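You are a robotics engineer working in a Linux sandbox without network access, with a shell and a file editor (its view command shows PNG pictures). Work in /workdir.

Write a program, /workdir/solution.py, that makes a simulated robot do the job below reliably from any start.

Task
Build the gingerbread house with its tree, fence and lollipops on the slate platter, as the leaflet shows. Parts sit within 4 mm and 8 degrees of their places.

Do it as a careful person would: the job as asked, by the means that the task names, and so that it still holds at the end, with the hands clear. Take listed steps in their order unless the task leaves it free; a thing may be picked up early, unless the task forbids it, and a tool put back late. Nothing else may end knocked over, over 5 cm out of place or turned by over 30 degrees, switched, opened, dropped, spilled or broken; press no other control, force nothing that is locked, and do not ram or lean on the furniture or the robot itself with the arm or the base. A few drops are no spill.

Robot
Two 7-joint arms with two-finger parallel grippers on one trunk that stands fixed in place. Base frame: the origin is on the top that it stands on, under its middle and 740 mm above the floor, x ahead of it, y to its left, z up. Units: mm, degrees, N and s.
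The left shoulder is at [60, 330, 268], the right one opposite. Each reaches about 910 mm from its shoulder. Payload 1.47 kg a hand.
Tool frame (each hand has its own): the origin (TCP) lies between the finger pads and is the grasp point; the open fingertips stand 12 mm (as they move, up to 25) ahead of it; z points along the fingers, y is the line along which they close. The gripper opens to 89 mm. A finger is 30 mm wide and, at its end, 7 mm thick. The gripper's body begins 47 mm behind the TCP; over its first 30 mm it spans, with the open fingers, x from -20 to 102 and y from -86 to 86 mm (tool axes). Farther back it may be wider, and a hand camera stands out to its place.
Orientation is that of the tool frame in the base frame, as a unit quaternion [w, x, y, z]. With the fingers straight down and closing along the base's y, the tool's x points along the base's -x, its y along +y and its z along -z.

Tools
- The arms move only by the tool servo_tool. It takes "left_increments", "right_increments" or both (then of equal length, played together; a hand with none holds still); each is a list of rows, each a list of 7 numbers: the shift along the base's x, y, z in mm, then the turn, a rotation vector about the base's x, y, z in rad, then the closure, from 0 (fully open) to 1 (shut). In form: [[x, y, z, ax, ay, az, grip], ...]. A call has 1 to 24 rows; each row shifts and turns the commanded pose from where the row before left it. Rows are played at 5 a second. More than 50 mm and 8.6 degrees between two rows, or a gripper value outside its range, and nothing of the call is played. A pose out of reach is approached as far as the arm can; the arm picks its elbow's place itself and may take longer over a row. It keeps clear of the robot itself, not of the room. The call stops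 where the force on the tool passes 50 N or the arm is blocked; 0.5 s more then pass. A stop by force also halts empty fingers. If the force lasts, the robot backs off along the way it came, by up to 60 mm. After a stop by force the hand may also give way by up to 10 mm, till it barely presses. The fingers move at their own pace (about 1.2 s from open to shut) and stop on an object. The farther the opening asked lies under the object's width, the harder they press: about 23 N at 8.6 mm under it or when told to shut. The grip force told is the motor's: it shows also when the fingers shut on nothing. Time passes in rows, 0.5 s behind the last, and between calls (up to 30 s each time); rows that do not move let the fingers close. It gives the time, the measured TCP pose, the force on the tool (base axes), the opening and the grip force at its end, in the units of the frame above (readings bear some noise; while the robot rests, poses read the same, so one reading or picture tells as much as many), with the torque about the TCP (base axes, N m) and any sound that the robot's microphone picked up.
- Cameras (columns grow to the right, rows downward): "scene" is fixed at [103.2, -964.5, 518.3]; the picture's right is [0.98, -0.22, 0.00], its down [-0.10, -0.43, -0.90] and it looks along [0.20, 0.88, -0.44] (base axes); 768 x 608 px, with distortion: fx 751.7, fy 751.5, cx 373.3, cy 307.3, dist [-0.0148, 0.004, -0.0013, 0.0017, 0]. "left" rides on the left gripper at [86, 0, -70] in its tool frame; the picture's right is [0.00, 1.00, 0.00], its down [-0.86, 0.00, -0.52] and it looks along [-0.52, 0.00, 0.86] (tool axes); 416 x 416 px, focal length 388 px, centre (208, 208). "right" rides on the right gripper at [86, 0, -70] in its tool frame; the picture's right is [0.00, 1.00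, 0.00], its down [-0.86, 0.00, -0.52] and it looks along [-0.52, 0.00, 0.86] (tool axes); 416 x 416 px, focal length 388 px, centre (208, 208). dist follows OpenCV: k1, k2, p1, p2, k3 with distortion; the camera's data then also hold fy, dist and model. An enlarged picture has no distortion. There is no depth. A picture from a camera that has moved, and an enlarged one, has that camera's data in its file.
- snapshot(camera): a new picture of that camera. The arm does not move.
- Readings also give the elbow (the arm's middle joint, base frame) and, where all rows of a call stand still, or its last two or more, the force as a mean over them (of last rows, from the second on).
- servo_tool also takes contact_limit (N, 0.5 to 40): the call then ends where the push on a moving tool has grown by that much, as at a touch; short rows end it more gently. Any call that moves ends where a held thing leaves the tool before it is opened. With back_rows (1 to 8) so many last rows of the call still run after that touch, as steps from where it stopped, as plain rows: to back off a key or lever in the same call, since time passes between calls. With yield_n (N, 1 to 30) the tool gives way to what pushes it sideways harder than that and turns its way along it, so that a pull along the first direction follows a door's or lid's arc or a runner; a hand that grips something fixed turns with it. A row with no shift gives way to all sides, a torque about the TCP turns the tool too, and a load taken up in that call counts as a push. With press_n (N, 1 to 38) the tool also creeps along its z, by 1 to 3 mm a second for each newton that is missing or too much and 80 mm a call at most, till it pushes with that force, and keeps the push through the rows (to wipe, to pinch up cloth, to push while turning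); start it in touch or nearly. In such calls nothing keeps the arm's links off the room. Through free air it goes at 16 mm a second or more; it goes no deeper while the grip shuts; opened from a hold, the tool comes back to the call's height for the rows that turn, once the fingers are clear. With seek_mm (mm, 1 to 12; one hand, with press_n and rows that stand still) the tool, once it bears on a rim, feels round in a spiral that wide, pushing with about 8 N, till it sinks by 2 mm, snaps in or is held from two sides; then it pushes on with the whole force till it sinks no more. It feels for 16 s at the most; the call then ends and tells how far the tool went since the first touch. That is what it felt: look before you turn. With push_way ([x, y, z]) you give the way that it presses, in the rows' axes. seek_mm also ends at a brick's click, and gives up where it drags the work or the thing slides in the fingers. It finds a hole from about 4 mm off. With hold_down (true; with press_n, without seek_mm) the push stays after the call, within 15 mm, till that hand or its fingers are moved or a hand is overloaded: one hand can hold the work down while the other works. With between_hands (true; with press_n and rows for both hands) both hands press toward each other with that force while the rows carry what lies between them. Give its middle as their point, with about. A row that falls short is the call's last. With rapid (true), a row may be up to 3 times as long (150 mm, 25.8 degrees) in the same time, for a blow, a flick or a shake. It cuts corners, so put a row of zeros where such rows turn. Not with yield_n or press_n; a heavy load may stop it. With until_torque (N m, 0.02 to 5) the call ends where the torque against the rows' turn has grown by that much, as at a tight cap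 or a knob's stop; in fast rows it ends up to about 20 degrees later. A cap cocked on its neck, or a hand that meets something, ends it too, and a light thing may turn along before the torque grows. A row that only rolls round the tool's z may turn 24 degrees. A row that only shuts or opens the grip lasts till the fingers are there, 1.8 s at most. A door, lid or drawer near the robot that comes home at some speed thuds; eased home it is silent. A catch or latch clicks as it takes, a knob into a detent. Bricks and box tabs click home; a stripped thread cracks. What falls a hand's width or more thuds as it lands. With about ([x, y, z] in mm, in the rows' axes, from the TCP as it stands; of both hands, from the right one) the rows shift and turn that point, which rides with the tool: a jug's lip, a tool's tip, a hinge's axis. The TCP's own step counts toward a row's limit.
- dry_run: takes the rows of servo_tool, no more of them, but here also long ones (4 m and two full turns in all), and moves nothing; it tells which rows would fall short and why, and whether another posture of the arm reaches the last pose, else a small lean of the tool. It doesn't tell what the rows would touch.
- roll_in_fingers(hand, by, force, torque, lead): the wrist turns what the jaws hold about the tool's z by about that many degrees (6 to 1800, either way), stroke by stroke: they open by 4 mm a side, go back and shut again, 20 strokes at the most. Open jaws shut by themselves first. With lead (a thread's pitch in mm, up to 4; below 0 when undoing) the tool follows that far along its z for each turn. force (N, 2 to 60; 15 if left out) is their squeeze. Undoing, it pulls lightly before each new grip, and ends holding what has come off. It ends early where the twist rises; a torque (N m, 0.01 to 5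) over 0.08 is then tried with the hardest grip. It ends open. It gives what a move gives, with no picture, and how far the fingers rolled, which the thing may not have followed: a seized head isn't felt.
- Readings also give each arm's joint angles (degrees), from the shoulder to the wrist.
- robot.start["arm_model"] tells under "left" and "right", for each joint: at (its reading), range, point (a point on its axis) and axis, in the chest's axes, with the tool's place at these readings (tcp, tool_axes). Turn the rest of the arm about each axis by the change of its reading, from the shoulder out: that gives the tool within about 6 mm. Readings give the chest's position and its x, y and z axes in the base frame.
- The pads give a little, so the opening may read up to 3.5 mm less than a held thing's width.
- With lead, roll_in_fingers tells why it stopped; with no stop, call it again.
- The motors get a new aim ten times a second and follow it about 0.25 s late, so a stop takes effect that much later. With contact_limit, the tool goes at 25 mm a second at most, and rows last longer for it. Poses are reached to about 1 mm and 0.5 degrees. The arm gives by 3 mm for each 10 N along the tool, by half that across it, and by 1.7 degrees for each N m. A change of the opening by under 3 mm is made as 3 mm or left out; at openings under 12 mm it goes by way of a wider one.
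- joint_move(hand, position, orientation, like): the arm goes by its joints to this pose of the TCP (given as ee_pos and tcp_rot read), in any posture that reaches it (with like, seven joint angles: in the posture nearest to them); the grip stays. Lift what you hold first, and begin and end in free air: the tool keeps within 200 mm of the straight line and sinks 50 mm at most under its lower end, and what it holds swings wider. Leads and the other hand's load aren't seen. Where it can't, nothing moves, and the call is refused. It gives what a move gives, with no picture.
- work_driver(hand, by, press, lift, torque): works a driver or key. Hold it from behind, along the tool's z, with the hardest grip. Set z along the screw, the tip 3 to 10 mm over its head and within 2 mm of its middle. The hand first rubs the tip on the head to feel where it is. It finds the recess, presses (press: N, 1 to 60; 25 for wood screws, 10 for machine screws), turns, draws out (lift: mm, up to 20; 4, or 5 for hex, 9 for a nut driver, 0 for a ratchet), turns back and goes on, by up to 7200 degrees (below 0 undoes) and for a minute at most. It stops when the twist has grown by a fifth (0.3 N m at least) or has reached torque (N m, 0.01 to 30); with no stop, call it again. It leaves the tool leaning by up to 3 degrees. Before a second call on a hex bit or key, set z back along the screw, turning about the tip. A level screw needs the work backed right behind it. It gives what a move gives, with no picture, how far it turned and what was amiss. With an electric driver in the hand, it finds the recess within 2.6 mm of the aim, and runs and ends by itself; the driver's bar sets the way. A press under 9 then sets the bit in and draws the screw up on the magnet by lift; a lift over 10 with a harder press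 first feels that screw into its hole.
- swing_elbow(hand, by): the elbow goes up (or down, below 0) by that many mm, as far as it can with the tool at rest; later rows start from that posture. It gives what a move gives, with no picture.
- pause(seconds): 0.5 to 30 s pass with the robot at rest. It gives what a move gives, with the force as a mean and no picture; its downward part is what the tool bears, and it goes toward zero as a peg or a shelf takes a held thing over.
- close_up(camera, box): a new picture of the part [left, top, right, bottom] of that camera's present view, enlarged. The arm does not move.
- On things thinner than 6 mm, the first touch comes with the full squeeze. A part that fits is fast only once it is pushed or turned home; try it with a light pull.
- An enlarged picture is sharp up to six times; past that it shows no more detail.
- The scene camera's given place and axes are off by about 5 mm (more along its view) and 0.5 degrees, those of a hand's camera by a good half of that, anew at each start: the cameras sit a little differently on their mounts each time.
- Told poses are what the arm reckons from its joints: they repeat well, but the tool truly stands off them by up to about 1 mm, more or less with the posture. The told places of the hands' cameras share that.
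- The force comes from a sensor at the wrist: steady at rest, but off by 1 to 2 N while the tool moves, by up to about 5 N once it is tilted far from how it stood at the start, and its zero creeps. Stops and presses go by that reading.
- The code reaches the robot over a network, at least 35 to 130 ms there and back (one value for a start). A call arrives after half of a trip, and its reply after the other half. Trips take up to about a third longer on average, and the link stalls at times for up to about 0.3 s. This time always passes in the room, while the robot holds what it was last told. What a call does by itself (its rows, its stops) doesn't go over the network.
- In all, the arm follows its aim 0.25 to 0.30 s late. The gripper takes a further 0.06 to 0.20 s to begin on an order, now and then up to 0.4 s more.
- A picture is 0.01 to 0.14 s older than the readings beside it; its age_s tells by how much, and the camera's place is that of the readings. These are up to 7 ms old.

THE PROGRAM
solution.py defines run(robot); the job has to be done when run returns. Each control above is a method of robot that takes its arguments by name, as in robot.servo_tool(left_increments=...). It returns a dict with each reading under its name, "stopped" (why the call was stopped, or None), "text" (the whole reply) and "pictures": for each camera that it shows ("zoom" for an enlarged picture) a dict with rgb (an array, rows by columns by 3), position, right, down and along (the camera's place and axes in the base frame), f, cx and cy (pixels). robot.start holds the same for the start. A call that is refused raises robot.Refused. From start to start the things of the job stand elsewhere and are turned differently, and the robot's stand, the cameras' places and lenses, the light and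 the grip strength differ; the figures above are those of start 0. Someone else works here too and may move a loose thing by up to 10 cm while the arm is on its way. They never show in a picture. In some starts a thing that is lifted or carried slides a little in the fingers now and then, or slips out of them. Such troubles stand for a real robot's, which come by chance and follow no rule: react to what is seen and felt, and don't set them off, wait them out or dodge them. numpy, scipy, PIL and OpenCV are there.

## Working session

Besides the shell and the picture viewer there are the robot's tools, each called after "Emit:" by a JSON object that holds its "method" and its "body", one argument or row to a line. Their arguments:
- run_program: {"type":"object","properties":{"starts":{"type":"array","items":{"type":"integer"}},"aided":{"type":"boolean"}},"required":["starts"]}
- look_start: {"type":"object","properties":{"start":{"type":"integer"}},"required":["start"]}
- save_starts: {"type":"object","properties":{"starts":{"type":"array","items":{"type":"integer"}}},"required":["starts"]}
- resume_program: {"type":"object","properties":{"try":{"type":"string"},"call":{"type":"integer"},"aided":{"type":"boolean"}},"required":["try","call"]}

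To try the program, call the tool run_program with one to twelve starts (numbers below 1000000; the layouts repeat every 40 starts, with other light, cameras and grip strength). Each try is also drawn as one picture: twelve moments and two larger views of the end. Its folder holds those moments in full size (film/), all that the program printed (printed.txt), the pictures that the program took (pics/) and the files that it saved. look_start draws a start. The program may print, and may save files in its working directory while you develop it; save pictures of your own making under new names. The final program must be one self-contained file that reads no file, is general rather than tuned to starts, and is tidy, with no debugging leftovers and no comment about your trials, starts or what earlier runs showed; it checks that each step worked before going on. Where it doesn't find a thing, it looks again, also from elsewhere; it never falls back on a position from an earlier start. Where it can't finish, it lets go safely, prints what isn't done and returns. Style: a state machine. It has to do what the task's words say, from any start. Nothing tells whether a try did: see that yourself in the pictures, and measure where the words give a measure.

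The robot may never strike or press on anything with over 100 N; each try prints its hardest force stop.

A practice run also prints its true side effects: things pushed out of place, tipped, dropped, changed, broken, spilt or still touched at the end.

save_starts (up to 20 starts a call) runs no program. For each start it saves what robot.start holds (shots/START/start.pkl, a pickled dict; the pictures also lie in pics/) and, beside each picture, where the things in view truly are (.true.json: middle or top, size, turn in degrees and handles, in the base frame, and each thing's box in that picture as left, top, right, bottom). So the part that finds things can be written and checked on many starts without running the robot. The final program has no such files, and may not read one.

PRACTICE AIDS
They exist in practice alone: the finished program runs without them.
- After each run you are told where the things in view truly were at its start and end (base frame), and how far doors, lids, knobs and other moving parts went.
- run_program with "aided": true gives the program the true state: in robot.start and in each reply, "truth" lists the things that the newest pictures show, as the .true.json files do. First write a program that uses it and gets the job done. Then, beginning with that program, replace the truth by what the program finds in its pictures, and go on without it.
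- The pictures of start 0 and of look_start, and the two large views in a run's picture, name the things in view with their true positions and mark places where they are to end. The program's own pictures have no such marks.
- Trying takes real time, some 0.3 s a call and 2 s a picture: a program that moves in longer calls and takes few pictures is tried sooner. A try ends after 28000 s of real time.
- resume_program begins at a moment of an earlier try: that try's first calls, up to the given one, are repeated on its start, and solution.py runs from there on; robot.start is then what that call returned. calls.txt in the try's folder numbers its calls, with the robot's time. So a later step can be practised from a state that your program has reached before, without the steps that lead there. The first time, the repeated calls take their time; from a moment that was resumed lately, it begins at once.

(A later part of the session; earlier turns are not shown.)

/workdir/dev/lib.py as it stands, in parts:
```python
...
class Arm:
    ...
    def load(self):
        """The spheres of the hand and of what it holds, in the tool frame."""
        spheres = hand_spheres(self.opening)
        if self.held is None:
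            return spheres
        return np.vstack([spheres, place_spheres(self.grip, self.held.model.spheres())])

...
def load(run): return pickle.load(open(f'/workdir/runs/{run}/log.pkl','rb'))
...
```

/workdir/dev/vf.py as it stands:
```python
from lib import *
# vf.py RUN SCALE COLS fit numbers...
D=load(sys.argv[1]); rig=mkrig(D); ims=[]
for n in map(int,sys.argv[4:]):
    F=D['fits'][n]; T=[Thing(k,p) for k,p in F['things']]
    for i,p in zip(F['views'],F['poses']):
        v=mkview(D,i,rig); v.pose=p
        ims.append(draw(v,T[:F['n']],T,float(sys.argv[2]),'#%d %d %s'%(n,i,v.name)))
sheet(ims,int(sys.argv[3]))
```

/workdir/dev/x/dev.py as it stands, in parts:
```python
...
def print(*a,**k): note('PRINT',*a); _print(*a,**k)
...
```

```bash
cd /workdir; sed -n '/== pointed tree/,$p' runs/025_start4/notes.txt | head -130 | cut -c1-190
```

```text
 319  570 == pointed tree right cost 1.0 width 6 
 324  578    fit#41 [86] pointed m0.78/164 [-0.2  0.2 -0. ] [-0.  -0.3  0.8] 
 327  584 pick open 5.9 squeeze 5.4 cpu 0
 335  596    fit#42 [87, 88] P m0.65/505 [-0.4  0.2] | pointed m0.92/190 [ 0.7 -0.5 -0.4] [1.1 0.2 0.4] 
 340  601    fit#43 [89, 90] P m0.63/498 [ 0. -0.] | pointed m0.92/181 [ 0.3 -0.  -0. ] [ 0.  -0.1  0.4] 
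 347  616    fit#44 [91, 92] P m0.58/466 [ 0.2 -0.3] | pointed m0.72/94 [-1.1  0.1  3.6] [-0.1 -0.1  0.4] 
 347  616 insert open 5.9 squeeze 5.5 misfit 3.3 0.6 cpu 0
 347  616 PRINT pointed tree: the part did not go home
 357  642    fit#45 [93, 94] P m0.79/750 [0.5 0.2] 
 357  642    fit#46 [93, 94] wall ra m0.00/0 [0. 0. 0.] [0. 0. 0.] 
 357  642    fit#47 [93, 94] garden  m0.92/287 [ 0.5 -0.4 -0. ] [ 0.  -0.   0.1] 
 365  656    fit#48 [95, 96] P m0.65/518 [-0.7  0.1] | pointed m0.90/184 [ 0.9 -0.2 -3.7] [ 0.1 -0.1 -0.8] 
 370  660    fit#49 [97, 98] P m0.62/494 [-0.1 -0.2] | pointed m0.89/180 [-0.1  0.   0.1] [-0.  -0.1  0.3] 
 377  676    fit#50 [99, 100] P m0.58/469 [0.3 0.1] | pointed m0.75/98 [-1.   0.7  3.9] [-0.6  0.4 -1.3] 
 377  676 insert open 5.9 squeeze 5.2 misfit 3.7 1.4 cpu 1
 377  676 PRINT pointed tree: the part did not go home
 389  699    fit#51 [101, 102, 103] P m0.77/1106 [0.6 0.3] 
 389  699    fit#52 [101, 102, 103] wall ra m0.00/0 [0. 0. 0.] [0. 0. 0.] 
 389  699    fit#53 [101, 102, 103] garden  m0.95/371 [-0.4 -0.2 -0. ] [0.  0.  0.1] 
 397  714    fit#54 [104, 105] P m0.70/470 [-0.5 -0.1] | pointed m0.96/186 [ 1.  -0.3 -4.1] [ 0.6 -0.4  1. ] 
 402  718    fit#55 [106, 107] P m0.67/446 [-0.1 -0.2] | pointed m0.91/188 [-0.1 -0.1  0.1] [-0.  -0.4  0.3] 
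 409  735    fit#56 [108, 109] P m0.64/381 [-0.  -0.3] | pointed m0.74/93 [ 0.6 -0.3  2.8] [ 0.4 -0.2  0.8] 
 409  735 insert open 5.9 squeeze 4.8 misfit 2.6 0.7 cpu 0
 415  741    fit#57 [110, 111] P m0.72/447 [-0.1  0.4] | pointed m0.87/103 [-0.  -0.3 -0.1] [0.7 0.  0.1] 
 415  741 check  misfit 2.6 1.1 cpu 0
 415  741 == fence right cost 0.6 width 6 
 420  751    fit#58 [112] fence m0.92/136 [-0.3 -0.2  0. ] [ 0.1 -0.3  0.1] 
 423  757 pick open 5.9 squeeze 5.6 cpu 0
 431  766    fit#59 [113, 114] P m0.73/386 [ 0.3 -0.2] | fence m0.81/159 [ 0.6  0.  -0. ] [0.2 0.2 0.2] 
 436  771    fit#60 [115, 116] P m0.66/306 [ 0.1 -0. ] | fence m0.95/133 [-0.1 -0.3 -0.4] [ 1.  -0.2  0.2] 
 441  778    fit#61 [117, 118] P m0.73/261 [ 0.2 -0. ] | fence m0.81/96 [-0.  -0.   0.3] [ 0.  -0.   0.1] 
 441  778 insert open 5.9 squeeze 5.3 misfit 0.7 0.2 cpu 0
 447  784    fit#62 [119, 120] P m0.72/441 [0.  0.2] | fence m0.88/188 [-0.8 -0.  -0.3] [-0.2  0.1  0.7] 
 447  784 check  misfit 0.4 0.9 cpu 0
 447  784 == left lollipop right cost 1.6 width 19 
 452  793    fit#63 [121] lollipo m0.72/82 [-0.8  0.9  0. ] [-0.   0.   0.5] 
 455  799 pick open 18.4 squeeze 2.7 cpu 0
 464  813    fit#64 [122, 123] P m0.68/355 [-0.6 -1.2] | lollipo m0.76/82 [ 1.2 -0.9 -0.3] [ 0.4  2.6 -0.4] 
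 464  813    stem margin 3.5 turned 5.3
 468  821    fit#65 [122, 123, 124] P m0.69/455 [-0.7 -1.2] | lollipo m0.71/162 [ 1.4 -0.9 -0.8] [0.7 3.2 0.7] 
 468  821    stem margin 3.9 turned 4.4
 468  821    fit#66 [122, 123, 124] P m0.69/455 [ 0.  -0.1] | lollipo m0.65/159 [-0.1 -0.  -0.1] [ 0.  -0.4  0. ] 
 473  826    fit#67 [125, 126] P m0.66/295 [-0.1  0. ] | lollipo m0.70/121 [ 0.1 -0.6 -0.4] [0.7 0.6 1.5] 
 473  826    stem margin 5.7 turned 0.0
 473  826    fit#68 [125, 126] P m0.68/294 [ 0.  -0.1] | lollipo m0.59/115 [ 0.5 -0.4  0. ] [0.5 0.8 0.5] 
 478  835    fit#69 [127, 128] P m0.62/269 [ 0.1 -0.1] | lollipo m0.75/104 [ 1.1  0.1 -0.1] [0.  0.4 0.3] 
 478  835    stem margin 5.4 turned 3.4
 478  835    fit#70 [127, 128] P m0.63/268 [-0. -0.] | lollipo m0.69/98 [0.  0.1 0.1] [0.  0.1 0. ] 
 478  835 insert open 18.4 squeeze 2.7 misfit 1.5 3.5 cpu 1
 486  845    fit#71 [129, 130] P m0.62/377 [ 0.2 -0. ] | lollipo m0.80/138 [-1.7  2.8  0. ] [-7.9 -4.4 -0. ] 
 490  856    fit#72 [129, 130, 131] P m0.58/739 [0.  0.1] | lollipo m0.71/218 [-0.1 -0.1  0.2] [ 0.1 -0.   0. ] 
 493  859    fit#73 [129, 130, 131, 132] P m0.61/938 [-0.   0.1] | lollipo m0.73/292 [-0.1  0.1  0.2] [-0.4  0.2 -0. ] 
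 493  859 check  misfit 3.4 9.2 TRUE tilt [9, 80] cpu 4
 493  859 PRINT left lollipop: the part does not sit right
 508  905    fit#74 [133, 134, 135, 136] P m0.74/1428 [0.2 0.6] 
 508  905    fit#75 [133, 134, 135, 136] wall ra m0.92/565 [-1.2  0.9 -0.1] [-0.   0.   0.6] 
 508  905    fit#76 [133, 134, 135, 136] garden  m0.83/85 [-0.4 -0.3 -0. ] [-0.  0.  0.] 
 508  905 search  cpu 17
 508  905 == left lollipop right cost 1.6 width 19 
 514  918    fit#77 [137] lollipo m0.70/78 [-0.1 -2.1  0.1] [ 0.1 -0.3  0.5] 
 517  924 pick open 18.4 squeeze 3.0 cpu 0
 524  933    fit#78 [138, 139] P m0.57/403 [-0.2 -0.9] | lollipo m0.63/137 [ 0.6  0.4 -0.8] [-0.3  0.5 -0. ] 
 524  933    stem margin 1.8 turned 1.7
 527  947    fit#79 [138, 139, 140] P m0.61/486 [-0.2 -0.8] | lollipo m0.73/206 [ 0.8  0.6 -0.6] [-0.5  0.3  0.1] 
 527  947    stem margin 4.4 turned 1.7
 527  947    fit#80 [138, 139, 140] P m0.61/486 [-0. -0.] | lollipo m0.72/207 [-0.   0.7 -0.1] [-1.4  0.3  0.9] 
 532  952    fit#81 [141, 142] P m0.66/416 [ 0.1 -0.2] | lollipo m0.69/150 [-0.4 -0.4  0.1] [-0.   0.1  0.7] 
 532  952    stem margin 1.5 turned 2.0
 535  958    fit#82 [141, 142, 143] P m0.68/525 [ 0. -0.] | lollipo m0.68/198 [-0.  -0.3 -0.1] [-0.1  0.5  0.8] 
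 535  958    stem margin 6.6 turned 2.0
 535  958    fit#83 [141, 142, 143] P m0.69/525 [-0.1 -0.1] | lollipo m0.66/198 [ 0.3  0.6 -0.2] [-1.5  1.1  1. ] 
 535  958 align  cpu 17
 540  969    fit#84 [144, 145] P m0.64/413 [ 0.2 -0. ] | lollipo m0.62/99 [ 1.9 -0.1 -3.6] [ 0.  11.2  0.1] 
 540  969    stem margin 6.9 turned 3.6
 540  969    fit#85 [144, 145] P m0.65/416 [-0.1 -0.1] | lollipo m0.50/102 [-0.7  0.6 -0. ] [-0.9 -1.7  0.6] 
 540  969 insert open 18.4 squeeze 3.1 misfit 2.5 2.4 cpu 2
 548  981    fit#86 [146, 147] P m0.59/511 [-0.2  0. ] | lollipo m0.77/151 [ 1.3 -3.   0.1] [8.5 3.6 0. ] 
 551  985    fit#87 [146, 147, 148] P m0.53/843 [ 0.1 -0.1] | lollipo m0.78/229 [ 0.2 -0.   0.2] [-0.1  0.8  0.1] 
 554  992    fit#88 [146, 147, 148, 149] P m0.55/1046 [0.1 0.3] | lollipo m0.81/307 [0.  0.2 0.1] [-0.3  0.6  0.1] 
 554  992 check  misfit 3.5 9.5 TRUE tilt [9, 80] cpu 2
 554  992 PRINT left lollipop: the part does not sit right
 569 1032    fit#89 [150, 151, 152, 153] P m0.67/1377 [-0.5  0.9] 
 569 1032    fit#90 [150, 151, 152, 153] wall ra m0.89/491 [-1.4  0.8 -0. ] [-0.   0.   0.6] 
 569 1032    fit#91 [150, 151, 152, 153] garden  m0.75/123 [-0.6 -0.7 -0. ] [0.  0.  0.2] 
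 569 1032 search  cpu 13
 569 1032 == left lollipop left cost 1.8 width 19 
 575 1047    fit#92 [154] lollipo m0.67/80 [-1.6  0.5 -0.1] [ 0.2 -0.  -0.2] 
 578 1054 pick open 18.4 squeeze 4.0 cpu 0
 587 1066    fit#93 [155, 156] P m0.68/337 [-0.2 -0.5] | lollipo m0.84/174 [-1.4 -0.5  0.8] [ 0.2 -2.   0.7] 
 587 1066    stem margin 0.5 turned 0.0
 590 1072    fit#94 [155, 156, 157] P m0.62/418 [-0.2 -0.3] | lollipo m0.80/242 [-1.5 -0.4  0.8] [ 0.1 -1.7  0.7] 
 590 1072    stem margin 0.1 turned 1.0
 593 1077    fit#95 [155, 156, 157, 158] P m0.64/510 [0.2 0.1] | lollipo m0.74/281 [-1.9 -0.4  1. ] [ 0.1 -1.4  0.7] 
 593 1077    stem margin 9.2 turned 2.0
 593 1077    fit#96 [155, 156, 157, 158] P m0.64/508 [ 0.1 -0. ] | lollipo m0.73/282 [ 0.1  0.1 -0.2] [-0.3  0.6  0.3] 
 598 1082    fit#97 [159, 160] P m0.69/247 [0.7 0.4] | lollipo m0.71/129 [-0.6 -0.3  0. ] [ 0.4  0.4 -0.2] 
 598 1082    stem margin 11.9 turned 0.0
 598 1082    fit#98 [159, 160] P m0.70/247 [0.2 0.1] | lollipo m0.69/130 [-0.  -0.2 -0. ] [ 0.2  0.4 -0.2] 
 603 1091    fit#99 [161, 162] P m0.71/248 [0.2 0.5] | lollipo m0.75/102 [-0.3  0.3 -1.8] [-0.4  4.6  0.4] 
 603 1091    stem margin 4.2 turned 3.0
 603 1091    fit#100 [161, 162] P m0.72/249 [0.1 0.1] | lollipo m0.75/104 [ 0.2  0.2 -0.3] [-0.3  1.7  0.3] 
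 603 1091 insert open 18.4 squeeze 2.8 misfit 2.0 5.1 cpu 1
 611 1101    fit#101 [163, 164] P m0.77/335 [ 0.4 -0.2] | lollipo m0.90/164 [-1.7 -2.7  0.1] [ 7.7 -4.5  0. ] 
 614 1108    fit#102 [163, 164, 165] P m0.59/659 [-0.1 -0.2] | lollipo m0.89/242 [-0.4 -0.5  0.2] [ 1.2 -0.6  0. ] 
 618 1116    fit#103 [163, 164, 165, 166] P m0.64/866 [-0.2 -0.2] | lollipo m0.90/316 [-0.2 -0.1  0.1] [ 0.2 -0.1 -0. ] 
 618 1116 check  misfit 3.4 10.4 TRUE tilt [10, 80] cpu 2
 618 1116 PRINT left lollipop: the part does not sit right
 632 1158    fit#104 [167, 168, 169, 170] P m0.70/1569 [-0.5 -0.7] 
 632 1158    fit#105 [167, 168, 169, 170] wall ra m0.94/510 [-0.7  0.8 -0.1] [-0.   0.   0.7] 
 632 1158    fit#106 [167, 168, 169, 170] garden  m0.64/194 [ 0.4 -0.8 -0. ] [0.  0.  0.3] 
 632 1158 search  cpu 15
 632 1158 == left lollipop right cost 2.0 width 19 
 638 1172    fit#107 [171] lollipo m0.68/78 [-0.3 -1.3  0. ] [ 0.3 -0.1  0.1] 
 641 1178 pick open 18.4 squeeze 2.7 cpu 0
 649 1197    fit#108 [172, 173] P m0.61/399 [-0.3 -0.9] | lollipo m0.59/135 [0.  0.7 0.5] [-0.1 -0.9 -1.1] 
 649 1197    stem margin 1.5 turned 4.0
 650 1197 REFUSED joint_move it found no way there; nothing moved
 651 1197 REFUSED joint_move it found no way there; nothing moved
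 653 1210 REFUSED joint_move it found no way there; nothing moved
 662 1224 REFUSED joint_move it found no way there; nothing moved
 665 1235    fit#109 [172, 173, 174] P m0.66/482 [-0.3 -0.8] | lollipo m0.69/210 [-0.3  0.7  0.4] [ 0.  -1.3 -1.6] 
 665 1235    stem margin 9.8 turned 4.0
 665 1235    fit#110 [172, 173, 174] P m0.65/482 [ 0.  -0.1] | lollipo m0.65/210 [ 0.2  0.8 -0.1] [-1.3  0.9  1.1] 
 670 1242    fit#111 [175, 176] P m0.65/415 [ 0.2 -0.2] | lollipo m0.73/150 [-0.9 -0.1  0.1] [-0.1  0.4  0.5] 
 670 1242    stem margin 0.5 turned 11.1
 673 1246    fit#112 [175, 176, 177] P m0.67/529 [ 0.1 -0.1] | lollipo m0.66/208 [-0.4 -0.1 -0.1] [-0.3  1.2  0.9] 
 673 1246    stem margin 6.3 turned 2.0
 673 1246    fit#113 [175, 176, 177] P m0.67/529 [-0.  -0.1] | lollipo m0.66/209 [ 0.4  0.6 -0.4] [-1.4  1.7  1.3] 
 673 1246 align  cpu 33
 678 1256    fit#114 [178, 179] P m0.60/391 [0.1 0.1] | lollipo m0.57/111 [ 0.8 -0.3 -4.5] [ 0.2 12.4 -0.1] 
```

```bash
cd /workdir/dev; python3 - <<'E'
from lib import *
D=load('025_start4')
for i in list(range(84,113)):
    l=D['log'][i]
    tr=[(t['name'][:7],t['centre'],t.get('yaw'),t.get('tilt')) for t in l['truth'] or [] if 'tree' in t['name'] or 'slate' in t['name']]
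    print(i,l['name'],l['call'],tr)
for i in range(336,348):
    n,a,r=D['calls'][i]
    if n=='servo_tool': print(i+1,r['right_ee_pos'],r['right_contact_force'],r['stopped'])
E
python3 vf.py 025_start4 2 4 43 44 56 57
```

```text
84 check forked tree 317 [('slate p', [370.0, -110.0, 12.0], -90.0, 0), ('forked ', [405.0, -188.0, 41.0], -90.0, 0), ('pointed', [462.0, -332.0, 45.0], -90.0, 0)]
85 check forked tree 319 [('slate p', [370.0, -110.0, 12.0], -90.0, 0), ('forked ', [405.0, -188.0, 41.0], -90.0, 0), ('pointed', [462.0, -332.0, 45.0], -90.0, 0)]
86 approach pointed tree 324 [('slate p', [370.0, -110.0, 12.0], -90.0, 0), ('forked ', [405.0, -188.0, 41.0], -90.0, 0), ('pointed', [462.0, -332.0, 45.0], -90.0, 0)]
87 align pointed tree 332 [('slate p', [370.0, -110.0, 12.0], -90.0, 0), ('forked ', [405.0, -188.0, 41.0], -90.0, 0), ('pointed', [406.0, -188.0, 129.0], 0.0, 0)]
88 align pointed tree 335 [('slate p', [370.0, -110.0, 12.0], -90.0, 0), ('forked ', [405.0, -188.0, 41.0], -90.0, 0), ('pointed', [406.0, -188.0, 129.0], 0.0, 0)]
89 align pointed tree 338 [('slate p', [370.0, -110.0, 12.0], -90.0, 0), ('forked ', [405.0, -188.0, 41.0], -90.0, 0), ('pointed', [405.0, -188.0, 114.0], 1.0, 1)]
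90 align pointed tree 340 [('slate p', [370.0, -110.0, 12.0], -90.0, 0), ('forked ', [405.0, -188.0, 41.0], -90.0, 0), ('pointed', [405.0, -188.0, 114.0], 1.0, 1)]
91 insert pointed tree 345 [('slate p', [370.0, -110.0, 12.0], -90.0, 0), ('forked ', [405.0, -188.0, 41.0], -90.0, 0), ('pointed', [405.0, -188.0, 49.0], 1.0, 1)]
92 insert pointed tree 347 [('slate p', [370.0, -110.0, 12.0], -90.0, 0), ('forked ', [405.0, -188.0, 41.0], -90.0, 0), ('pointed', [405.0, -188.0, 49.0], 1.0, 1)]
93 search pointed tree 352 [('slate p', [370.0, -110.0, 12.0], -90.0, 0), ('forked ', [405.0, -188.0, 41.0], -90.0, 0), ('pointed', [404.0, -189.0, 139.0], 1.0, 1)]
94 search pointed tree 357 [('slate p', [370.0, -110.0, 12.0], -90.0, 0), ('forked ', [405.0, -188.0, 41.0], -90.0, 0), ('pointed', [404.0, -189.0, 139.0], 1.0, 1)]
95 align pointed tree 362 [('slate p', [370.0, -110.0, 12.0], -90.0, 0), ('forked ', [405.0, -188.0, 41.0], -90.0, 0), ('pointed', [407.0, -188.0, 133.0], 2.0, 1)]
96 align pointed tree 365 [('slate p', [370.0, -110.0, 12.0], -90.0, 0), ('forked ', [405.0, -188.0, 41.0], -90.0, 0), ('pointed', [407.0, -188.0, 133.0], 2.0, 1)]
97 align pointed tree 368 [('slate p', [370.0, -110.0, 12.0], -90.0, 0), ('forked ', [405.0, -188.0, 41.0], -90.0, 0), ('pointed', [404.0, -188.0, 113.0], 1.0, 1)]
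98 align pointed tree 370 [('slate p', [370.0, -110.0, 12.0], -90.0, 0), ('forked ', [405.0, -188.0, 41.0], -90.0, 0), ('pointed', [404.0, -188.0, 113.0], 1.0, 1)]
99 insert pointed tree 375 [('slate p', [370.0, -110.0, 12.0], -90.0, 0), ('forked ', [405.0, -188.0, 41.0], -89.0, 0), ('pointed', [405.0, -188.0, 49.0], 1.0, 1)]
100 insert pointed tree 377 [('slate p', [370.0, -110.0, 12.0], -90.0, 0), ('forked ', [405.0, -188.0, 41.0], -89.0, 0), ('pointed', [405.0, -188.0, 49.0], 1.0, 1)]
101 search pointed tree 382 [('slate p', [370.0, -110.0, 12.0], -90.0, 0), ('forked ', [405.0, -188.0, 41.0], -89.0, 0), ('pointed', [405.0, -188.0, 138.0], 1.0, 1)]
102 search pointed tree 386 [('slate p', [370.0, -110.0, 12.0], -90.0, 0), ('forked ', [405.0, -188.0, 41.0], -89.0, 0), ('pointed', [405.0, -188.0, 138.0], 1.0, 1)]
103 search pointed tree 389 [('slate p', [370.0, -110.0, 12.0], -90.0, 0), ('forked ', [405.0, -188.0, 41.0], -89.0, 0), ('pointed', [405.0, -188.0, 138.0], 1.0, 1)]
104 align pointed tree 394 [('slate p', [370.0, -110.0, 12.0], -90.0, 0), ('forked ', [405.0, -188.0, 41.0], -89.0, 0), ('pointed', [407.0, -188.0, 132.0], 0.0, 0)]
105 align pointed tree 397 [('slate p', [370.0, -110.0, 12.0], -90.0, 0), ('forked ', [405.0, -188.0, 41.0], -89.0, 0), ('pointed', [407.0, -188.0, 132.0], 0.0, 0)]
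106 align pointed tree 400 [('slate p', [370.0, -110.0, 12.0], -90.0, 0), ('forked ', [405.0, -188.0, 41.0], -89.0, 0), ('pointed', [404.0, -188.0, 113.0], 1.0, 1)]
107 align pointed tree 402 [('slate p', [370.0, -110.0, 12.0], -90.0, 0), ('forked ', [405.0, -188.0, 41.0], -89.0, 0), ('pointed', [404.0, -188.0, 113.0], 1.0, 1)]
108 insert pointed tree 407 [('slate p', [370.0, -110.0, 12.0], -90.0, 0), ('forked ', [405.0, -188.0, 41.0], -89.0, 0), ('pointed', [404.0, -188.0, 49.0], 1.0, 1)]
109 insert pointed tree 409 [('slate p', [370.0, -110.0, 12.0], -90.0, 0), ('forked ', [405.0, -188.0, 41.0], -89.0, 0), ('pointed', [404.0, -188.0, 49.0], 1.0, 1)]
110 check pointed tree 413 [('slate p', [370.0, -110.0, 12.0], -90.0, 0), ('forked ', [405.0, -188.0, 41.0], -89.0, 0), ('pointed', [404.0, -188.0, 49.0], 1.0, 0)]
111 check pointed tree 415 [('slate p', [370.0, -110.0, 12.0], -90.0, 0), ('forked ', [405.0, -188.0, 41.0], -89.0, 0), ('pointed', [404.0, -188.0, 49.0], 1.0, 0)]
112 approach fence 420 [('slate p', [370.0, -110.0, 12.0], -90.0, 0), ('forked ', [405.0, -188.0, 41.0], -89.0, 0), ('pointed', [404.0, -188.0, 49.0], 1.0, 0)]
341 [404.5, -188.3, 130.6] [0.0, 0.7, 0.3] None
342 [404.2, -188.1, 98.8] [0.2, 0.4, 0.3] None
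343 [404.5, -188.0, 96.3] [-0.4, 0.0, 0.9] stopped in row 4 (right hand): the force on the tool changed by as much as was asked; the commanded pose now lies on the row's line, as far along as the tool got
348 [404.4, -188.2, 186.7] [0.0, 0.5, 0.0] None
```

View /workdir/dev/m1.png

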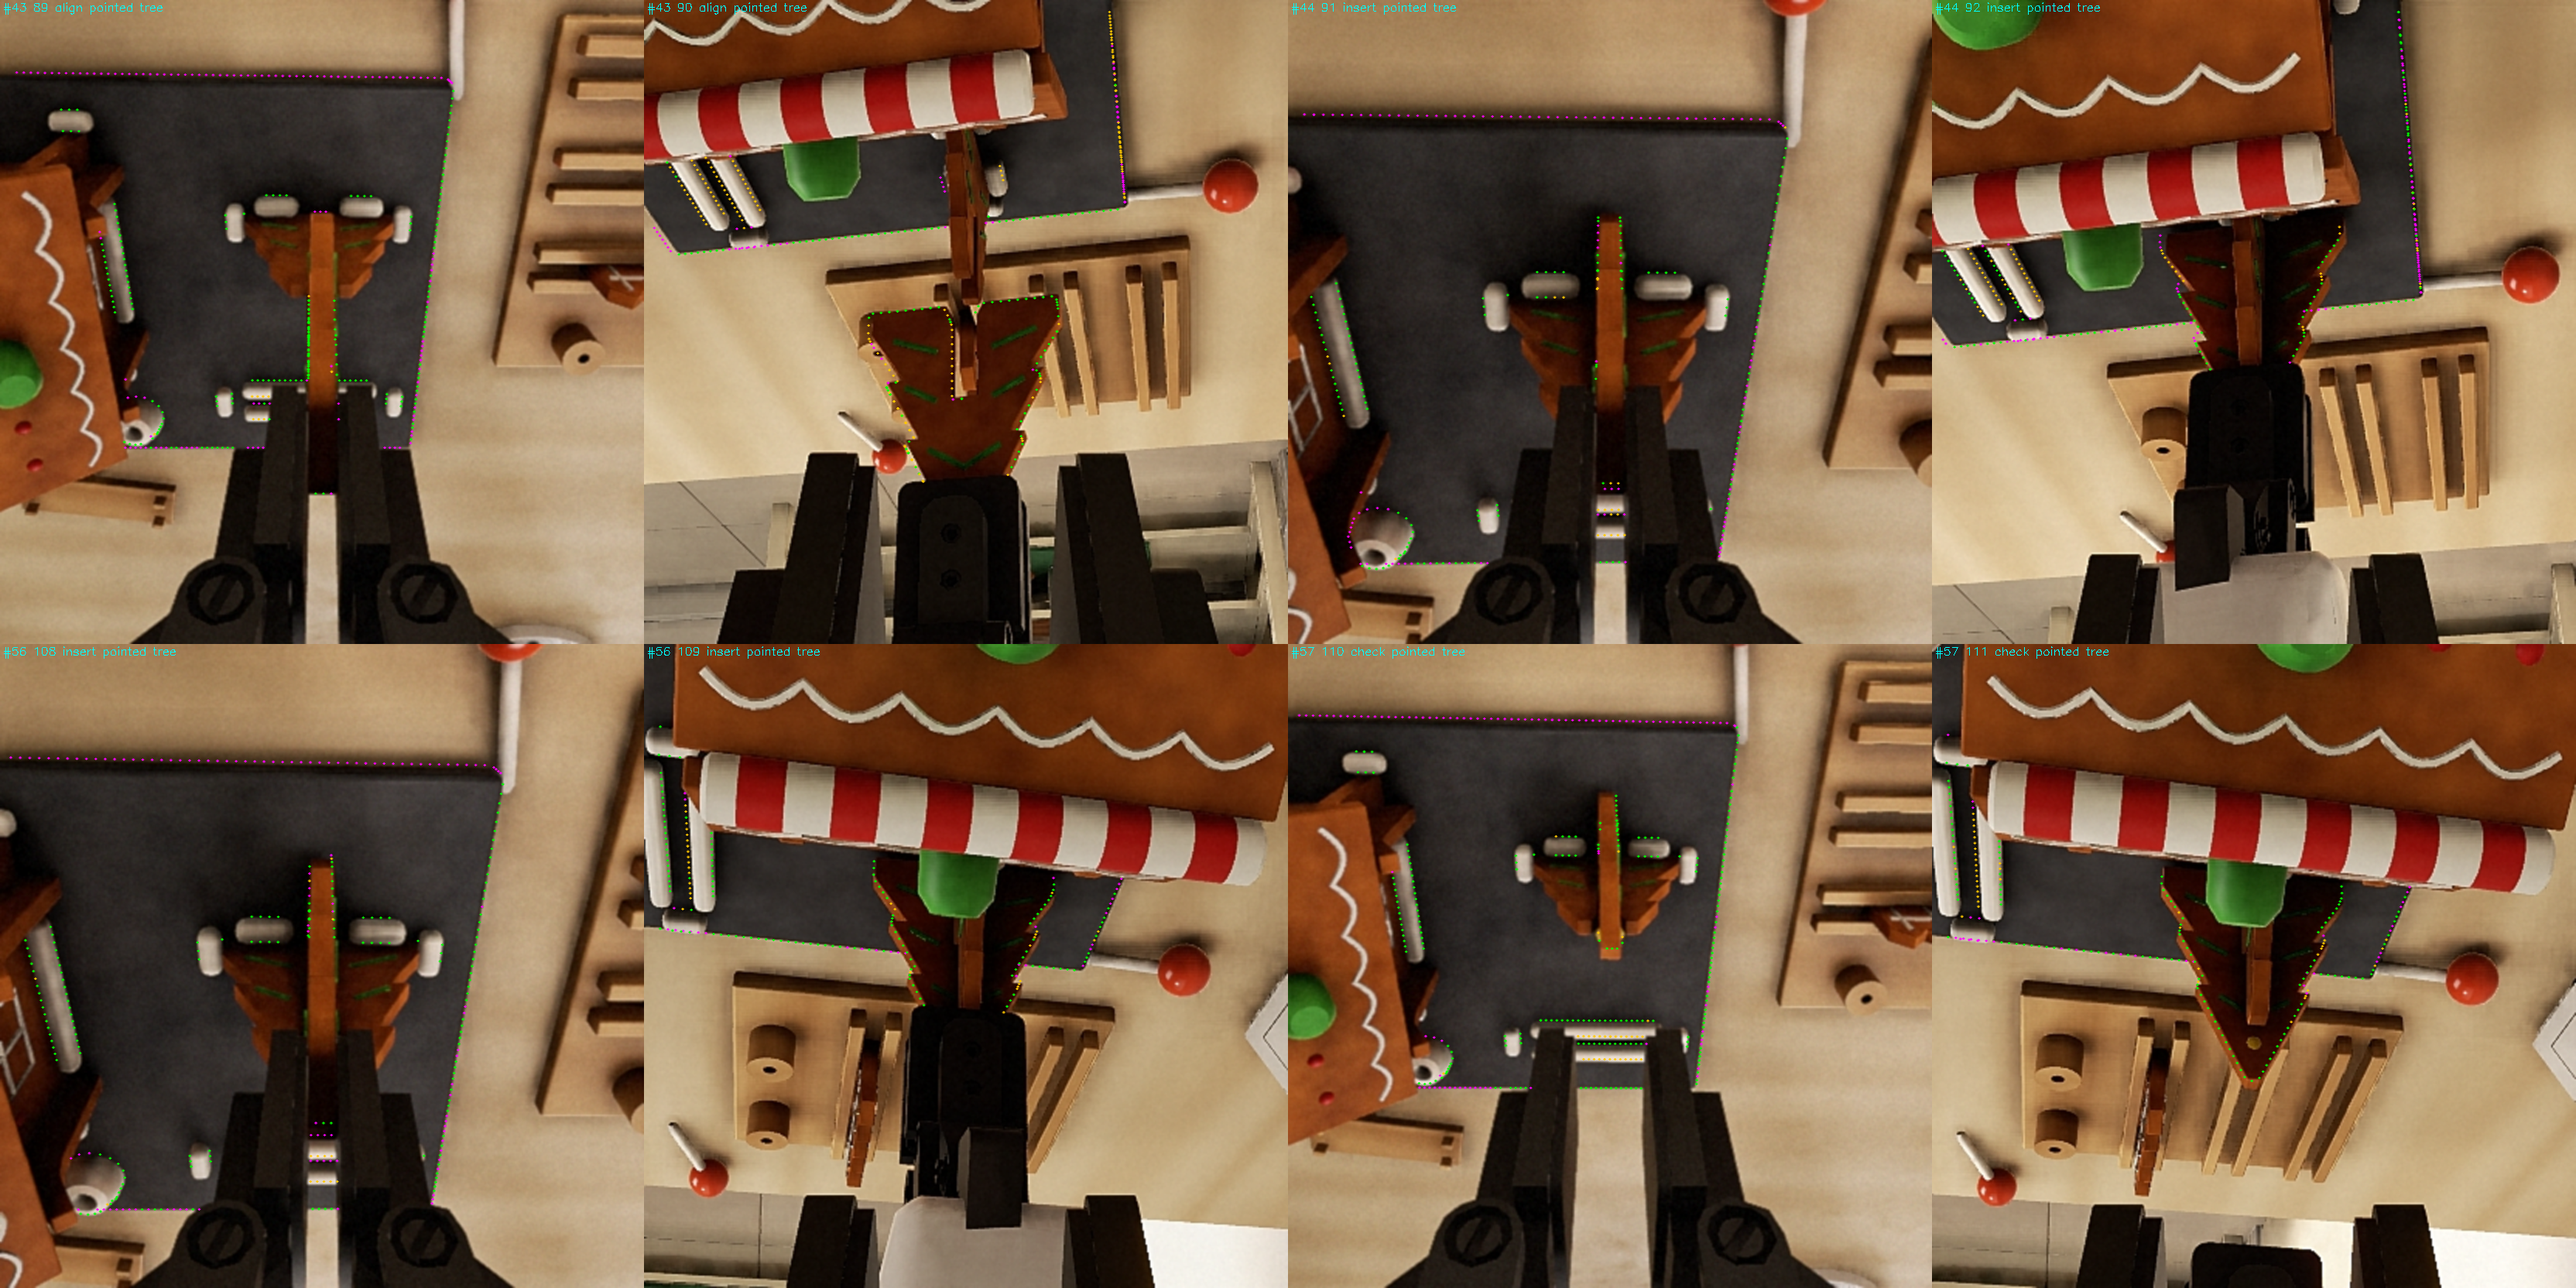

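```bash
cd /workdir/dev; python3 - <<'E'
from lib import *
for run in ['025_start1','025_start4']:
    D=load(run); last=None
    for i,l in enumerate(D['log']):
        if 'lolli' not in l['name']: continue
        P=[p for k,p,s in l['things'] if k=='platter'][0]
        tp=[t for t in l['truth'] or [] if 'slate' in t['name']]
        tr=[(t['centre'],t.get('tilt')) for t in l['truth'] or [] if 'lolli' in t['name'] and t['centre'][2]>20]
        if (l['name'],tr)!=last and l['name'].split()[0] in('insert','check','align'):
            h=[s for s in l['held'] if l['held'][s][0] is not None]
            print(run[-2:],i,l['name'],l['call'],tr,'P',P[:2,3].round(1),tp and tp[0]['centre'][:2], (l['tools'][h[0]][:3,3].round(1),l['tools'][h[0]][:3,1].round(1),l['tools'][h[0]][:3,2].round(1)) if h and l['name'][0]=='i' else '')
        last=(l['name'],tr)
E
```

```text
t1 105 align left lollipop 409 [([334.0, -35.0, 73.0], 1)] P [ 399.1 -119.9] [398.0, -120.0] 
t1 107 align left lollipop 415 [([335.0, -37.0, 56.0], 2)] P [ 398.6 -120.6] [398.0, -120.0] 
t1 108 align left lollipop 417 [([335.0, -37.0, 56.0], 1)] P [ 398.6 -120.6] [398.0, -120.0] 
t1 115 align left lollipop 451 [([333.0, -36.0, 71.0], 1)] P [ 398.2 -120.2] [398.0, -120.0] 
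t1 117 align left lollipop 457 [([334.0, -36.0, 57.0], 1)] P [ 398.5 -120.4] [398.0, -120.0] 
t1 121 insert left lollipop 469 [([335.0, -36.0, 38.0], 1)] P [ 398.2 -120.5] [398.0, -120.0] (array([324.4, -18.5,  62.6]), array([0.9, 0.5, 0. ]), array([ 0.4, -0.6, -0.7]))
t1 124 check left lollipop 480 [([333.0, -34.0, 38.0], 3)] P [ 398.2 -120.3] [398.0, -120.0] 
t1 127 align right lollipop 498 [([333.0, -34.0, 38.0], 3), ([335.0, -116.0, 73.0], 0)] P [ 398.5 -120.7] [398.0, -120.0] 
t1 129 align right lollipop 505 [([333.0, -34.0, 38.0], 3), ([334.0, -115.0, 56.0], 3)] P [ 398.1 -119.9] [398.0, -120.0] 
t1 131 insert right lollipop 510 [([333.0, -34.0, 38.0], 3), ([334.0, -116.0, 39.0], 1)] P [ 398.4 -120.1] [398.0, -120.0] (array([ 318.2, -103. ,   63. ]), array([0.6, 0.8, 0. ]), array([ 0.5, -0.4, -0.7]))
t1 133 check right lollipop 518 [([333.0, -34.0, 38.0], 3), ([332.0, -114.0, 38.0], 4)] P [ 398.2 -119.9] [398.0, -120.0] 
t4 122 align left lollipop 461 [([307.0, -25.0, 75.0], 3)] P [ 371.1 -109.4] [370.0, -110.0] 
t4 124 align left lollipop 468 [([307.0, -24.0, 75.0], 3)] P [ 371.1 -109.4] [370.0, -110.0] 
t4 125 align left lollipop 471 [([307.0, -25.0, 57.0], 3)] P [ 370.5 -110.7] [370.0, -110.0] 
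t4 127 insert left lollipop 476 [([306.0, -25.0, 39.0], 1)] P [ 370.3 -110.7] [370.0, -110.0] (array([296.7,  -8.5,  60.7]), array([-0.9, -0.5, -0. ]), array([ 0.4, -0.6, -0.7]))
t4 129 check left lollipop 484 [([304.0, -22.0, 38.0], 9)] P [ 370.5 -110.9] [370.0, -110.0] 
t4 138 align left lollipop 521 [([306.0, -22.0, 71.0], 2)] P [ 370.9 -110.1] [370.0, -110.0] 
t4 141 align left lollipop 530 [([306.0, -25.0, 57.0], 1)] P [ 370.6 -110.9] [370.0, -110.0] 
t4 144 insert left lollipop 538 [([306.0, -26.0, 40.0], 0)] P [ 370.6 -111. ] [370.0, -110.0] (array([297.9, -10.5,  66. ]), array([0.9, 0.5, 0. ]), array([ 0.3, -0.5, -0.8]))
t4 146 check left lollipop 546 [([308.0, -28.0, 38.0], 9)] P [ 370.7 -111.1] [370.0, -110.0] 
t4 155 align left lollipop 583 [([309.0, -23.0, 72.0], 1)] P [ 370.2 -110. ] [370.0, -110.0] 
t4 159 align left lollipop 596 [([306.0, -25.0, 56.0], 1)] P [ 370.4 -109.9] [370.0, -110.0] 
t4 161 insert left lollipop 601 [([306.0, -25.0, 39.0], 1)] P [ 371.2 -109.4] [370.0, -110.0] (array([289.2, -39. ,  63.4]), array([-0.6,  0.8,  0. ]), array([ 0.5,  0.4, -0.8]))
t4 163 check left lollipop 609 [([304.0, -28.0, 38.0], 10)] P [ 371.5 -108.7] [370.0, -110.0] 
t4 172 align left lollipop 646 [([307.0, -25.0, 72.0], 1)] P [ 371. -110.] [370.0, -110.0] 
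t4 174 align left lollipop 665 [([307.0, -25.0, 71.0], 1)] P [ 371. -110.] [370.0, -110.0] 
t4 175 align left lollipop 668 [([306.0, -25.0, 56.0], 2)] P [ 370.8 -110.9] [370.0, -110.0] 
t4 178 insert left lollipop 676 [([306.0, -25.0, 38.0], 1)] P [ 370.9 -111. ] [370.0, -110.0] (array([296.8,  -8.4,  61.6]), array([0.9, 0.5, 0. ]), array([ 0.4, -0.6, -0.7]))
t4 180 check left lollipop 684 [([307.0, -27.0, 38.0], 5)] P [ 370.9 -110.9] [370.0, -110.0] 
t4 184 align right lollipop 717 [([307.0, -27.0, 38.0], 5), ([307.0, -106.0, 72.0], 2)] P [ 370.8 -111. ] [370.0, -110.0] 
t4 186 align right lollipop 724 [([307.0, -27.0, 38.0], 5), ([306.0, -105.0, 57.0], 1)] P [ 371.2 -110.5] [370.0, -110.0] 
t4 188 insert right lollipop 729 [([307.0, -27.0, 38.0], 5), ([306.0, -105.0, 39.0], 1)] P [ 371.1 -110.4] [370.0, -110.0] (array([288.1, -98.9,  64.5]), array([0.4, 0.9, 0.1]), array([ 0.6, -0.2, -0.8]))
t4 192 check right lollipop 744 [([307.0, -27.0, 38.0], 5), ([304.0, -102.0, 38.0], 10)] P [ 371.4 -110.3] [370.0, -110.0] 
t4 201 align right lollipop 783 [([307.0, -27.0, 38.0], 5), ([306.0, -104.0, 72.0], 2)] P [ 371.2 -109.6] [370.0, -110.0] 
t4 202 align right lollipop 788 [([307.0, -27.0, 38.0], 5), ([306.0, -103.0, 72.0], 2)] P [ 371.2 -109.6] [370.0, -110.0] 
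t4 203 align right lollipop 791 [([307.0, -27.0, 38.0], 5), ([307.0, -104.0, 57.0], 3)] P [ 370.8 -110.2] [370.0, -110.0] 
t4 205 align right lollipop 796 [([307.0, -27.0, 38.0], 5), ([307.0, -103.0, 57.0], 6)] P [ 370.8 -110.2] [370.0, -110.0] 
t4 207 align right lollipop 801 [([307.0, -27.0, 38.0], 5), ([306.0, -102.0, 57.0], 11)] P [ 371. -110.] [370.0, -110.0] 
t4 209 align right lollipop 806 [([307.0, -27.0, 38.0], 5), ([307.0, -102.0, 58.0], 12)] P [ 371.  -110.2] [370.0, -110.0] 
t4 215 align right lollipop 832 [([307.0, -27.0, 38.0], 5), ([307.0, -101.0, 72.0], 12)] P [ 371.  -109.7] [370.0, -110.0] 
t4 217 align right lollipop 838 [([307.0, -27.0, 38.0], 5), ([306.0, -102.0, 56.0], 12)] P [ 371.2 -110.1] [370.0, -110.0] 
t4 220 align right lollipop 848 [([307.0, -27.0, 38.0], 5), ([307.0, -102.0, 56.0], 10)] P [ 371.3 -110. ] [370.0, -110.0] 
t4 223 align right lollipop 857 [([307.0, -27.0, 38.0], 5), ([306.0, -103.0, 57.0], 7)] P [ 371.1 -110.1] [370.0, -110.0] 
t4 225 align right lollipop 862 [([307.0, -27.0, 38.0], 5), ([308.0, -105.0, 58.0], 8)] P [ 371.3 -110.1] [370.0, -110.0] 
t4 233 align right lollipop 892 [([307.0, -27.0, 38.0], 5), ([308.0, -104.0, 73.0], 8)] P [ 371.1 -109.8] [370.0, -110.0] 
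t4 235 align right lollipop 898 [([307.0, -27.0, 38.0], 5), ([306.0, -105.0, 57.0], 3)] P [ 371.1 -110.4] [370.0, -110.0] 
t4 237 align right lollipop 903 [([307.0, -27.0, 38.0], 5), ([308.0, -104.0, 57.0], 10)] P [ 371.4 -110.4] [370.0, -110.0] 
t4 239 align right lollipop 909 [([307.0, -27.0, 38.0], 5), ([309.0, -104.0, 57.0], 10)] P [ 371.4 -110.4] [370.0, -110.0] 
t4 245 align right lollipop 948 [([307.0, -27.0, 38.0], 5), ([308.0, -104.0, 72.0], 10)] P [ 371.  -109.7] [370.0, -110.0] 
t4 246 align right lollipop 952 [([307.0, -27.0, 38.0], 5), ([309.0, -104.0, 72.0], 10)] P [ 371.  -109.7] [370.0, -110.0] 
t4 247 align right lollipop 956 [([307.0, -27.0, 38.0], 5), ([309.0, -105.0, 72.0], 10)] P [ 371.  -109.7] [370.0, -110.0] 
t4 248 align right lollipop 959 [([307.0, -27.0, 38.0], 5), ([306.0, -104.0, 57.0], 2)] P [ 370.8 -110.4] [370.0, -110.0] 
t4 252 align right lollipop 971 [([307.0, -27.0, 38.0], 5), ([306.0, -104.0, 57.0], 5)] P [ 371.1 -110.5] [370.0, -110.0] 
t4 255 align right lollipop 980 [([307.0, -27.0, 38.0], 5), ([306.0, -105.0, 56.0], 2)] P [ 371.1 -110.3] [370.0, -110.0] 
t4 257 insert right lollipop 985 [([307.0, -27.0, 38.0], 5), ([306.0, -105.0, 39.0], 1)] P [ 371.  -110.3] [370.0, -110.0] (array([291.1, -92.5,  63. ]), array([-0.6, -0.8, -0. ]), array([ 0.5, -0.4, -0.7]))
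t4 259 insert right lollipop 990 [([307.0, -27.0, 38.0], 5), ([306.0, -104.0, 39.0], 1)] P [ 371.  -110.3] [370.0, -110.0] (array([291.1, -92.4,  63. ]), array([-0.6, -0.8, -0. ]), array([ 0.5, -0.4, -0.7]))
t4 261 check right lollipop 999 [([307.0, -27.0, 38.0], 5), ([309.0, -106.0, 38.0], 10)] P [ 371.  -110.3] [370.0, -110.0] 
t4 270 align right lollipop 1038 [([307.0, -27.0, 38.0], 5), ([308.0, -106.0, 72.0], 2)] P [ 371.3 -109.6] [370.0, -110.0] 
t4 272 align right lollipop 1044 [([307.0, -27.0, 38.0], 5), ([306.0, -105.0, 56.0], 0)] P [ 371.2 -108.9] [370.0, -110.0] 
t4 280 align right lollipop 1075 [([307.0, -27.0, 38.0], 5), ([305.0, -105.0, 72.0], 0)] P [ 370.2 -109.2] [370.0, -110.0] 
t4 282 align right lollipop 1081 [([307.0, -27.0, 38.0], 5), ([306.0, -105.0, 56.0], 1)] P [ 370.8 -108.7] [370.0, -110.0] 
t4 284 insert right lollipop 1086 [([307.0, -27.0, 38.0], 5), ([307.0, -105.0, 38.0], 2)] P [ 370.6 -108.7] [370.0, -110.0] (array([ 285.9, -106. ,   64.7]), array([0. , 1. , 0.1]), array([ 0.6,  0. , -0.8]))
t4 286 insert right lollipop 1093 [([307.0, -27.0, 38.0], 5), ([306.0, -105.0, 38.0], 2)] P [ 370.6 -108.7] [370.0, -110.0] (array([ 285.4, -105.7,   63.8]), array([-0. ,  1. ,  0.1]), array([ 0.6,  0. , -0.8]))
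t4 287 check right lollipop 1099 [([307.0, -27.0, 38.0], 6), ([309.0, -104.0, 38.0], 8)] P [ 370.4 -109.1] [370.0, -110.0] 
t4 298 align right lollipop 1140 [([307.0, -27.0, 38.0], 6), ([309.0, -104.0, 72.0], 1)] P [ 370.9 -108.8] [370.0, -110.0] 
t4 300 align right lollipop 1146 [([307.0, -27.0, 38.0], 6), ([307.0, -105.0, 57.0], 0)] P [ 371. -109.] [370.0, -110.0] 
t4 302 insert right lollipop 1151 [([307.0, -27.0, 38.0], 6), ([306.0, -105.0, 39.0], 2)] P [ 371. -109.] [370.0, -110.0] (array([ 284. , -105.9,   65. ]), array([-0.,  1.,  0.]), array([ 0.5,  0. , -0.8]))
t4 304 check right lollipop 1159 [([307.0, -27.0, 38.0], 7), ([303.0, -106.0, 38.0], 9)] P [ 371.  -108.7] [370.0, -110.0] 
t4 313 align right lollipop 1195 [([308.0, -28.0, 38.0], 9), ([305.0, -105.0, 73.0], 1)] P [ 371.2 -109.6] [370.0, -110.0] 
t4 315 align right lollipop 1201 [([308.0, -28.0, 38.0], 9), ([307.0, -104.0, 57.0], 1)] P [ 370.6 -108.9] [370.0, -110.0] 
t4 316 align right lollipop 1203 [([308.0, -28.0, 38.0], 9), ([307.0, -104.0, 56.0], 1)] P [ 370.6 -108.9] [370.0, -110.0] 
t4 317 insert right lollipop 1206 [([308.0, -28.0, 38.0], 9), ([306.0, -105.0, 39.0], 2)] P [ 370.8 -108.9] [370.0, -110.0] (array([ 287.5, -105.4,   65.1]), array([0., 1., 0.]), array([ 0.6,  0. , -0.8]))
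t4 326 align left lollipop 1252 [([306.0, -25.0, 71.0], 2)] P [ 370.1 -109.4] [370.0, -110.0] 
t4 327 align left lollipop 1257 [([307.0, -25.0, 71.0], 2)] P [ 370.1 -109.4] [370.0, -110.0] 
t4 328 align left lollipop 1260 [([306.0, -25.0, 71.0], 2)] P [ 370.1 -109.4] [370.0, -110.0] 
t4 329 align left lollipop 1263 [([308.0, -24.0, 57.0], 9)] P [ 370.1 -110.3] [370.0, -110.0] 
t4 337 align left lollipop 1298 [([308.0, -25.0, 71.0], 9)] P [ 370.  -109.8] [370.0, -110.0] 
t4 345 align left lollipop 1341 [([308.0, -25.0, 71.0], 9)] P [ 369.8 -109.9] [370.0, -110.0] 
t4 353 align left lollipop 1378 [([308.0, -26.0, 71.0], 9)] P [ 369.9 -109.9] [370.0, -110.0] 
t4 356 align left lollipop 1390 [([306.0, -25.0, 57.0], 0)] P [ 370.7 -109.8] [370.0, -110.0] 
t4 358 align left lollipop 1395 [([305.0, -24.0, 57.0], 2)] P [ 370.9 -109.9] [370.0, -110.0] 
t4 360 align left lollipop 1400 [([307.0, -25.0, 57.0], 2)] P [ 371.  -109.9] [370.0, -110.0] 
t4 362 insert left lollipop 1405 [([306.0, -26.0, 39.0], 1)] P [ 370.9 -110.1] [370.0, -110.0] (array([287.3, -26.1,  63.5]), array([-0., -1., -0.]), array([ 0.7,  0. , -0.7]))
t4 363 insert left lollipop 1407 [([306.0, -26.0, 38.0], 1)] P [ 370.9 -110.1] [370.0, -110.0] (array([287.3, -26.1,  63.5]), array([-0., -1., -0.]), array([ 0.7,  0. , -0.7]))
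t4 365 check left lollipop 1418 [([303.0, -26.0, 38.0], 9)] P [ 370.7 -109.8] [370.0, -110.0] 
t4 374 align left lollipop 1456 [([306.0, -24.0, 71.0], 1)] P [ 371.1 -110. ] [370.0, -110.0] 
t4 376 align left lollipop 1462 [([306.0, -26.0, 56.0], 2)] P [ 370.7 -111. ] [370.0, -110.0] 
t4 378 insert left lollipop 1467 [([307.0, -25.0, 38.0], 1)] P [ 370.9 -111. ] [370.0, -110.0] (array([296.8,  -8.9,  62.6]), array([0.9, 0.5, 0. ]), array([ 0.4, -0.6, -0.7]))
t4 380 check left lollipop 1475 [([304.0, -22.0, 38.0], 9)] P [ 370.9 -111. ] [370.0, -110.0] 
t4 389 align left lollipop 1511 [([306.0, -23.0, 71.0], 1)] P [ 370.9 -110.1] [370.0, -110.0] 
t4 391 align left lollipop 1517 [([306.0, -26.0, 57.0], 2)] P [ 370.7 -111.1] [370.0, -110.0] 
t4 398 align left lollipop 1547 [([307.0, -24.0, 71.0], 2)] P [ 370.8 -110.1] [370.0, -110.0] 
t4 400 align left lollipop 1553 [([307.0, -25.0, 56.0], 4)] P [ 370.9 -111.1] [370.0, -110.0] 
t4 403 align left lollipop 1586 [([306.0, -25.0, 56.0], 1)] P [ 371. -111.] [370.0, -110.0] 
t4 405 align left lollipop 1591 [([307.0, -25.0, 57.0], 2)] P [ 370.9 -111.3] [370.0, -110.0] 
t4 409 insert left lollipop 1603 [([306.0, -24.0, 39.0], 1)] P [ 371. -111.] [370.0, -110.0] (array([296.9,  -7.7,  64.8]), array([0.9, 0.5, 0. ]), array([ 0.3, -0.5, -0.8]))
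t4 412 insert left lollipop 1611 [([306.0, -25.0, 39.0], 1)] P [ 371. -111.] [370.0, -110.0] (array([296.7,  -8.9,  64.4]), array([0.9, 0.5, 0. ]), array([ 0.3, -0.5, -0.8]))
t4 413 check left lollipop 1617 [([305.0, -22.0, 38.0], 8)] P [ 371.1 -110.9] [370.0, -110.0] 
```

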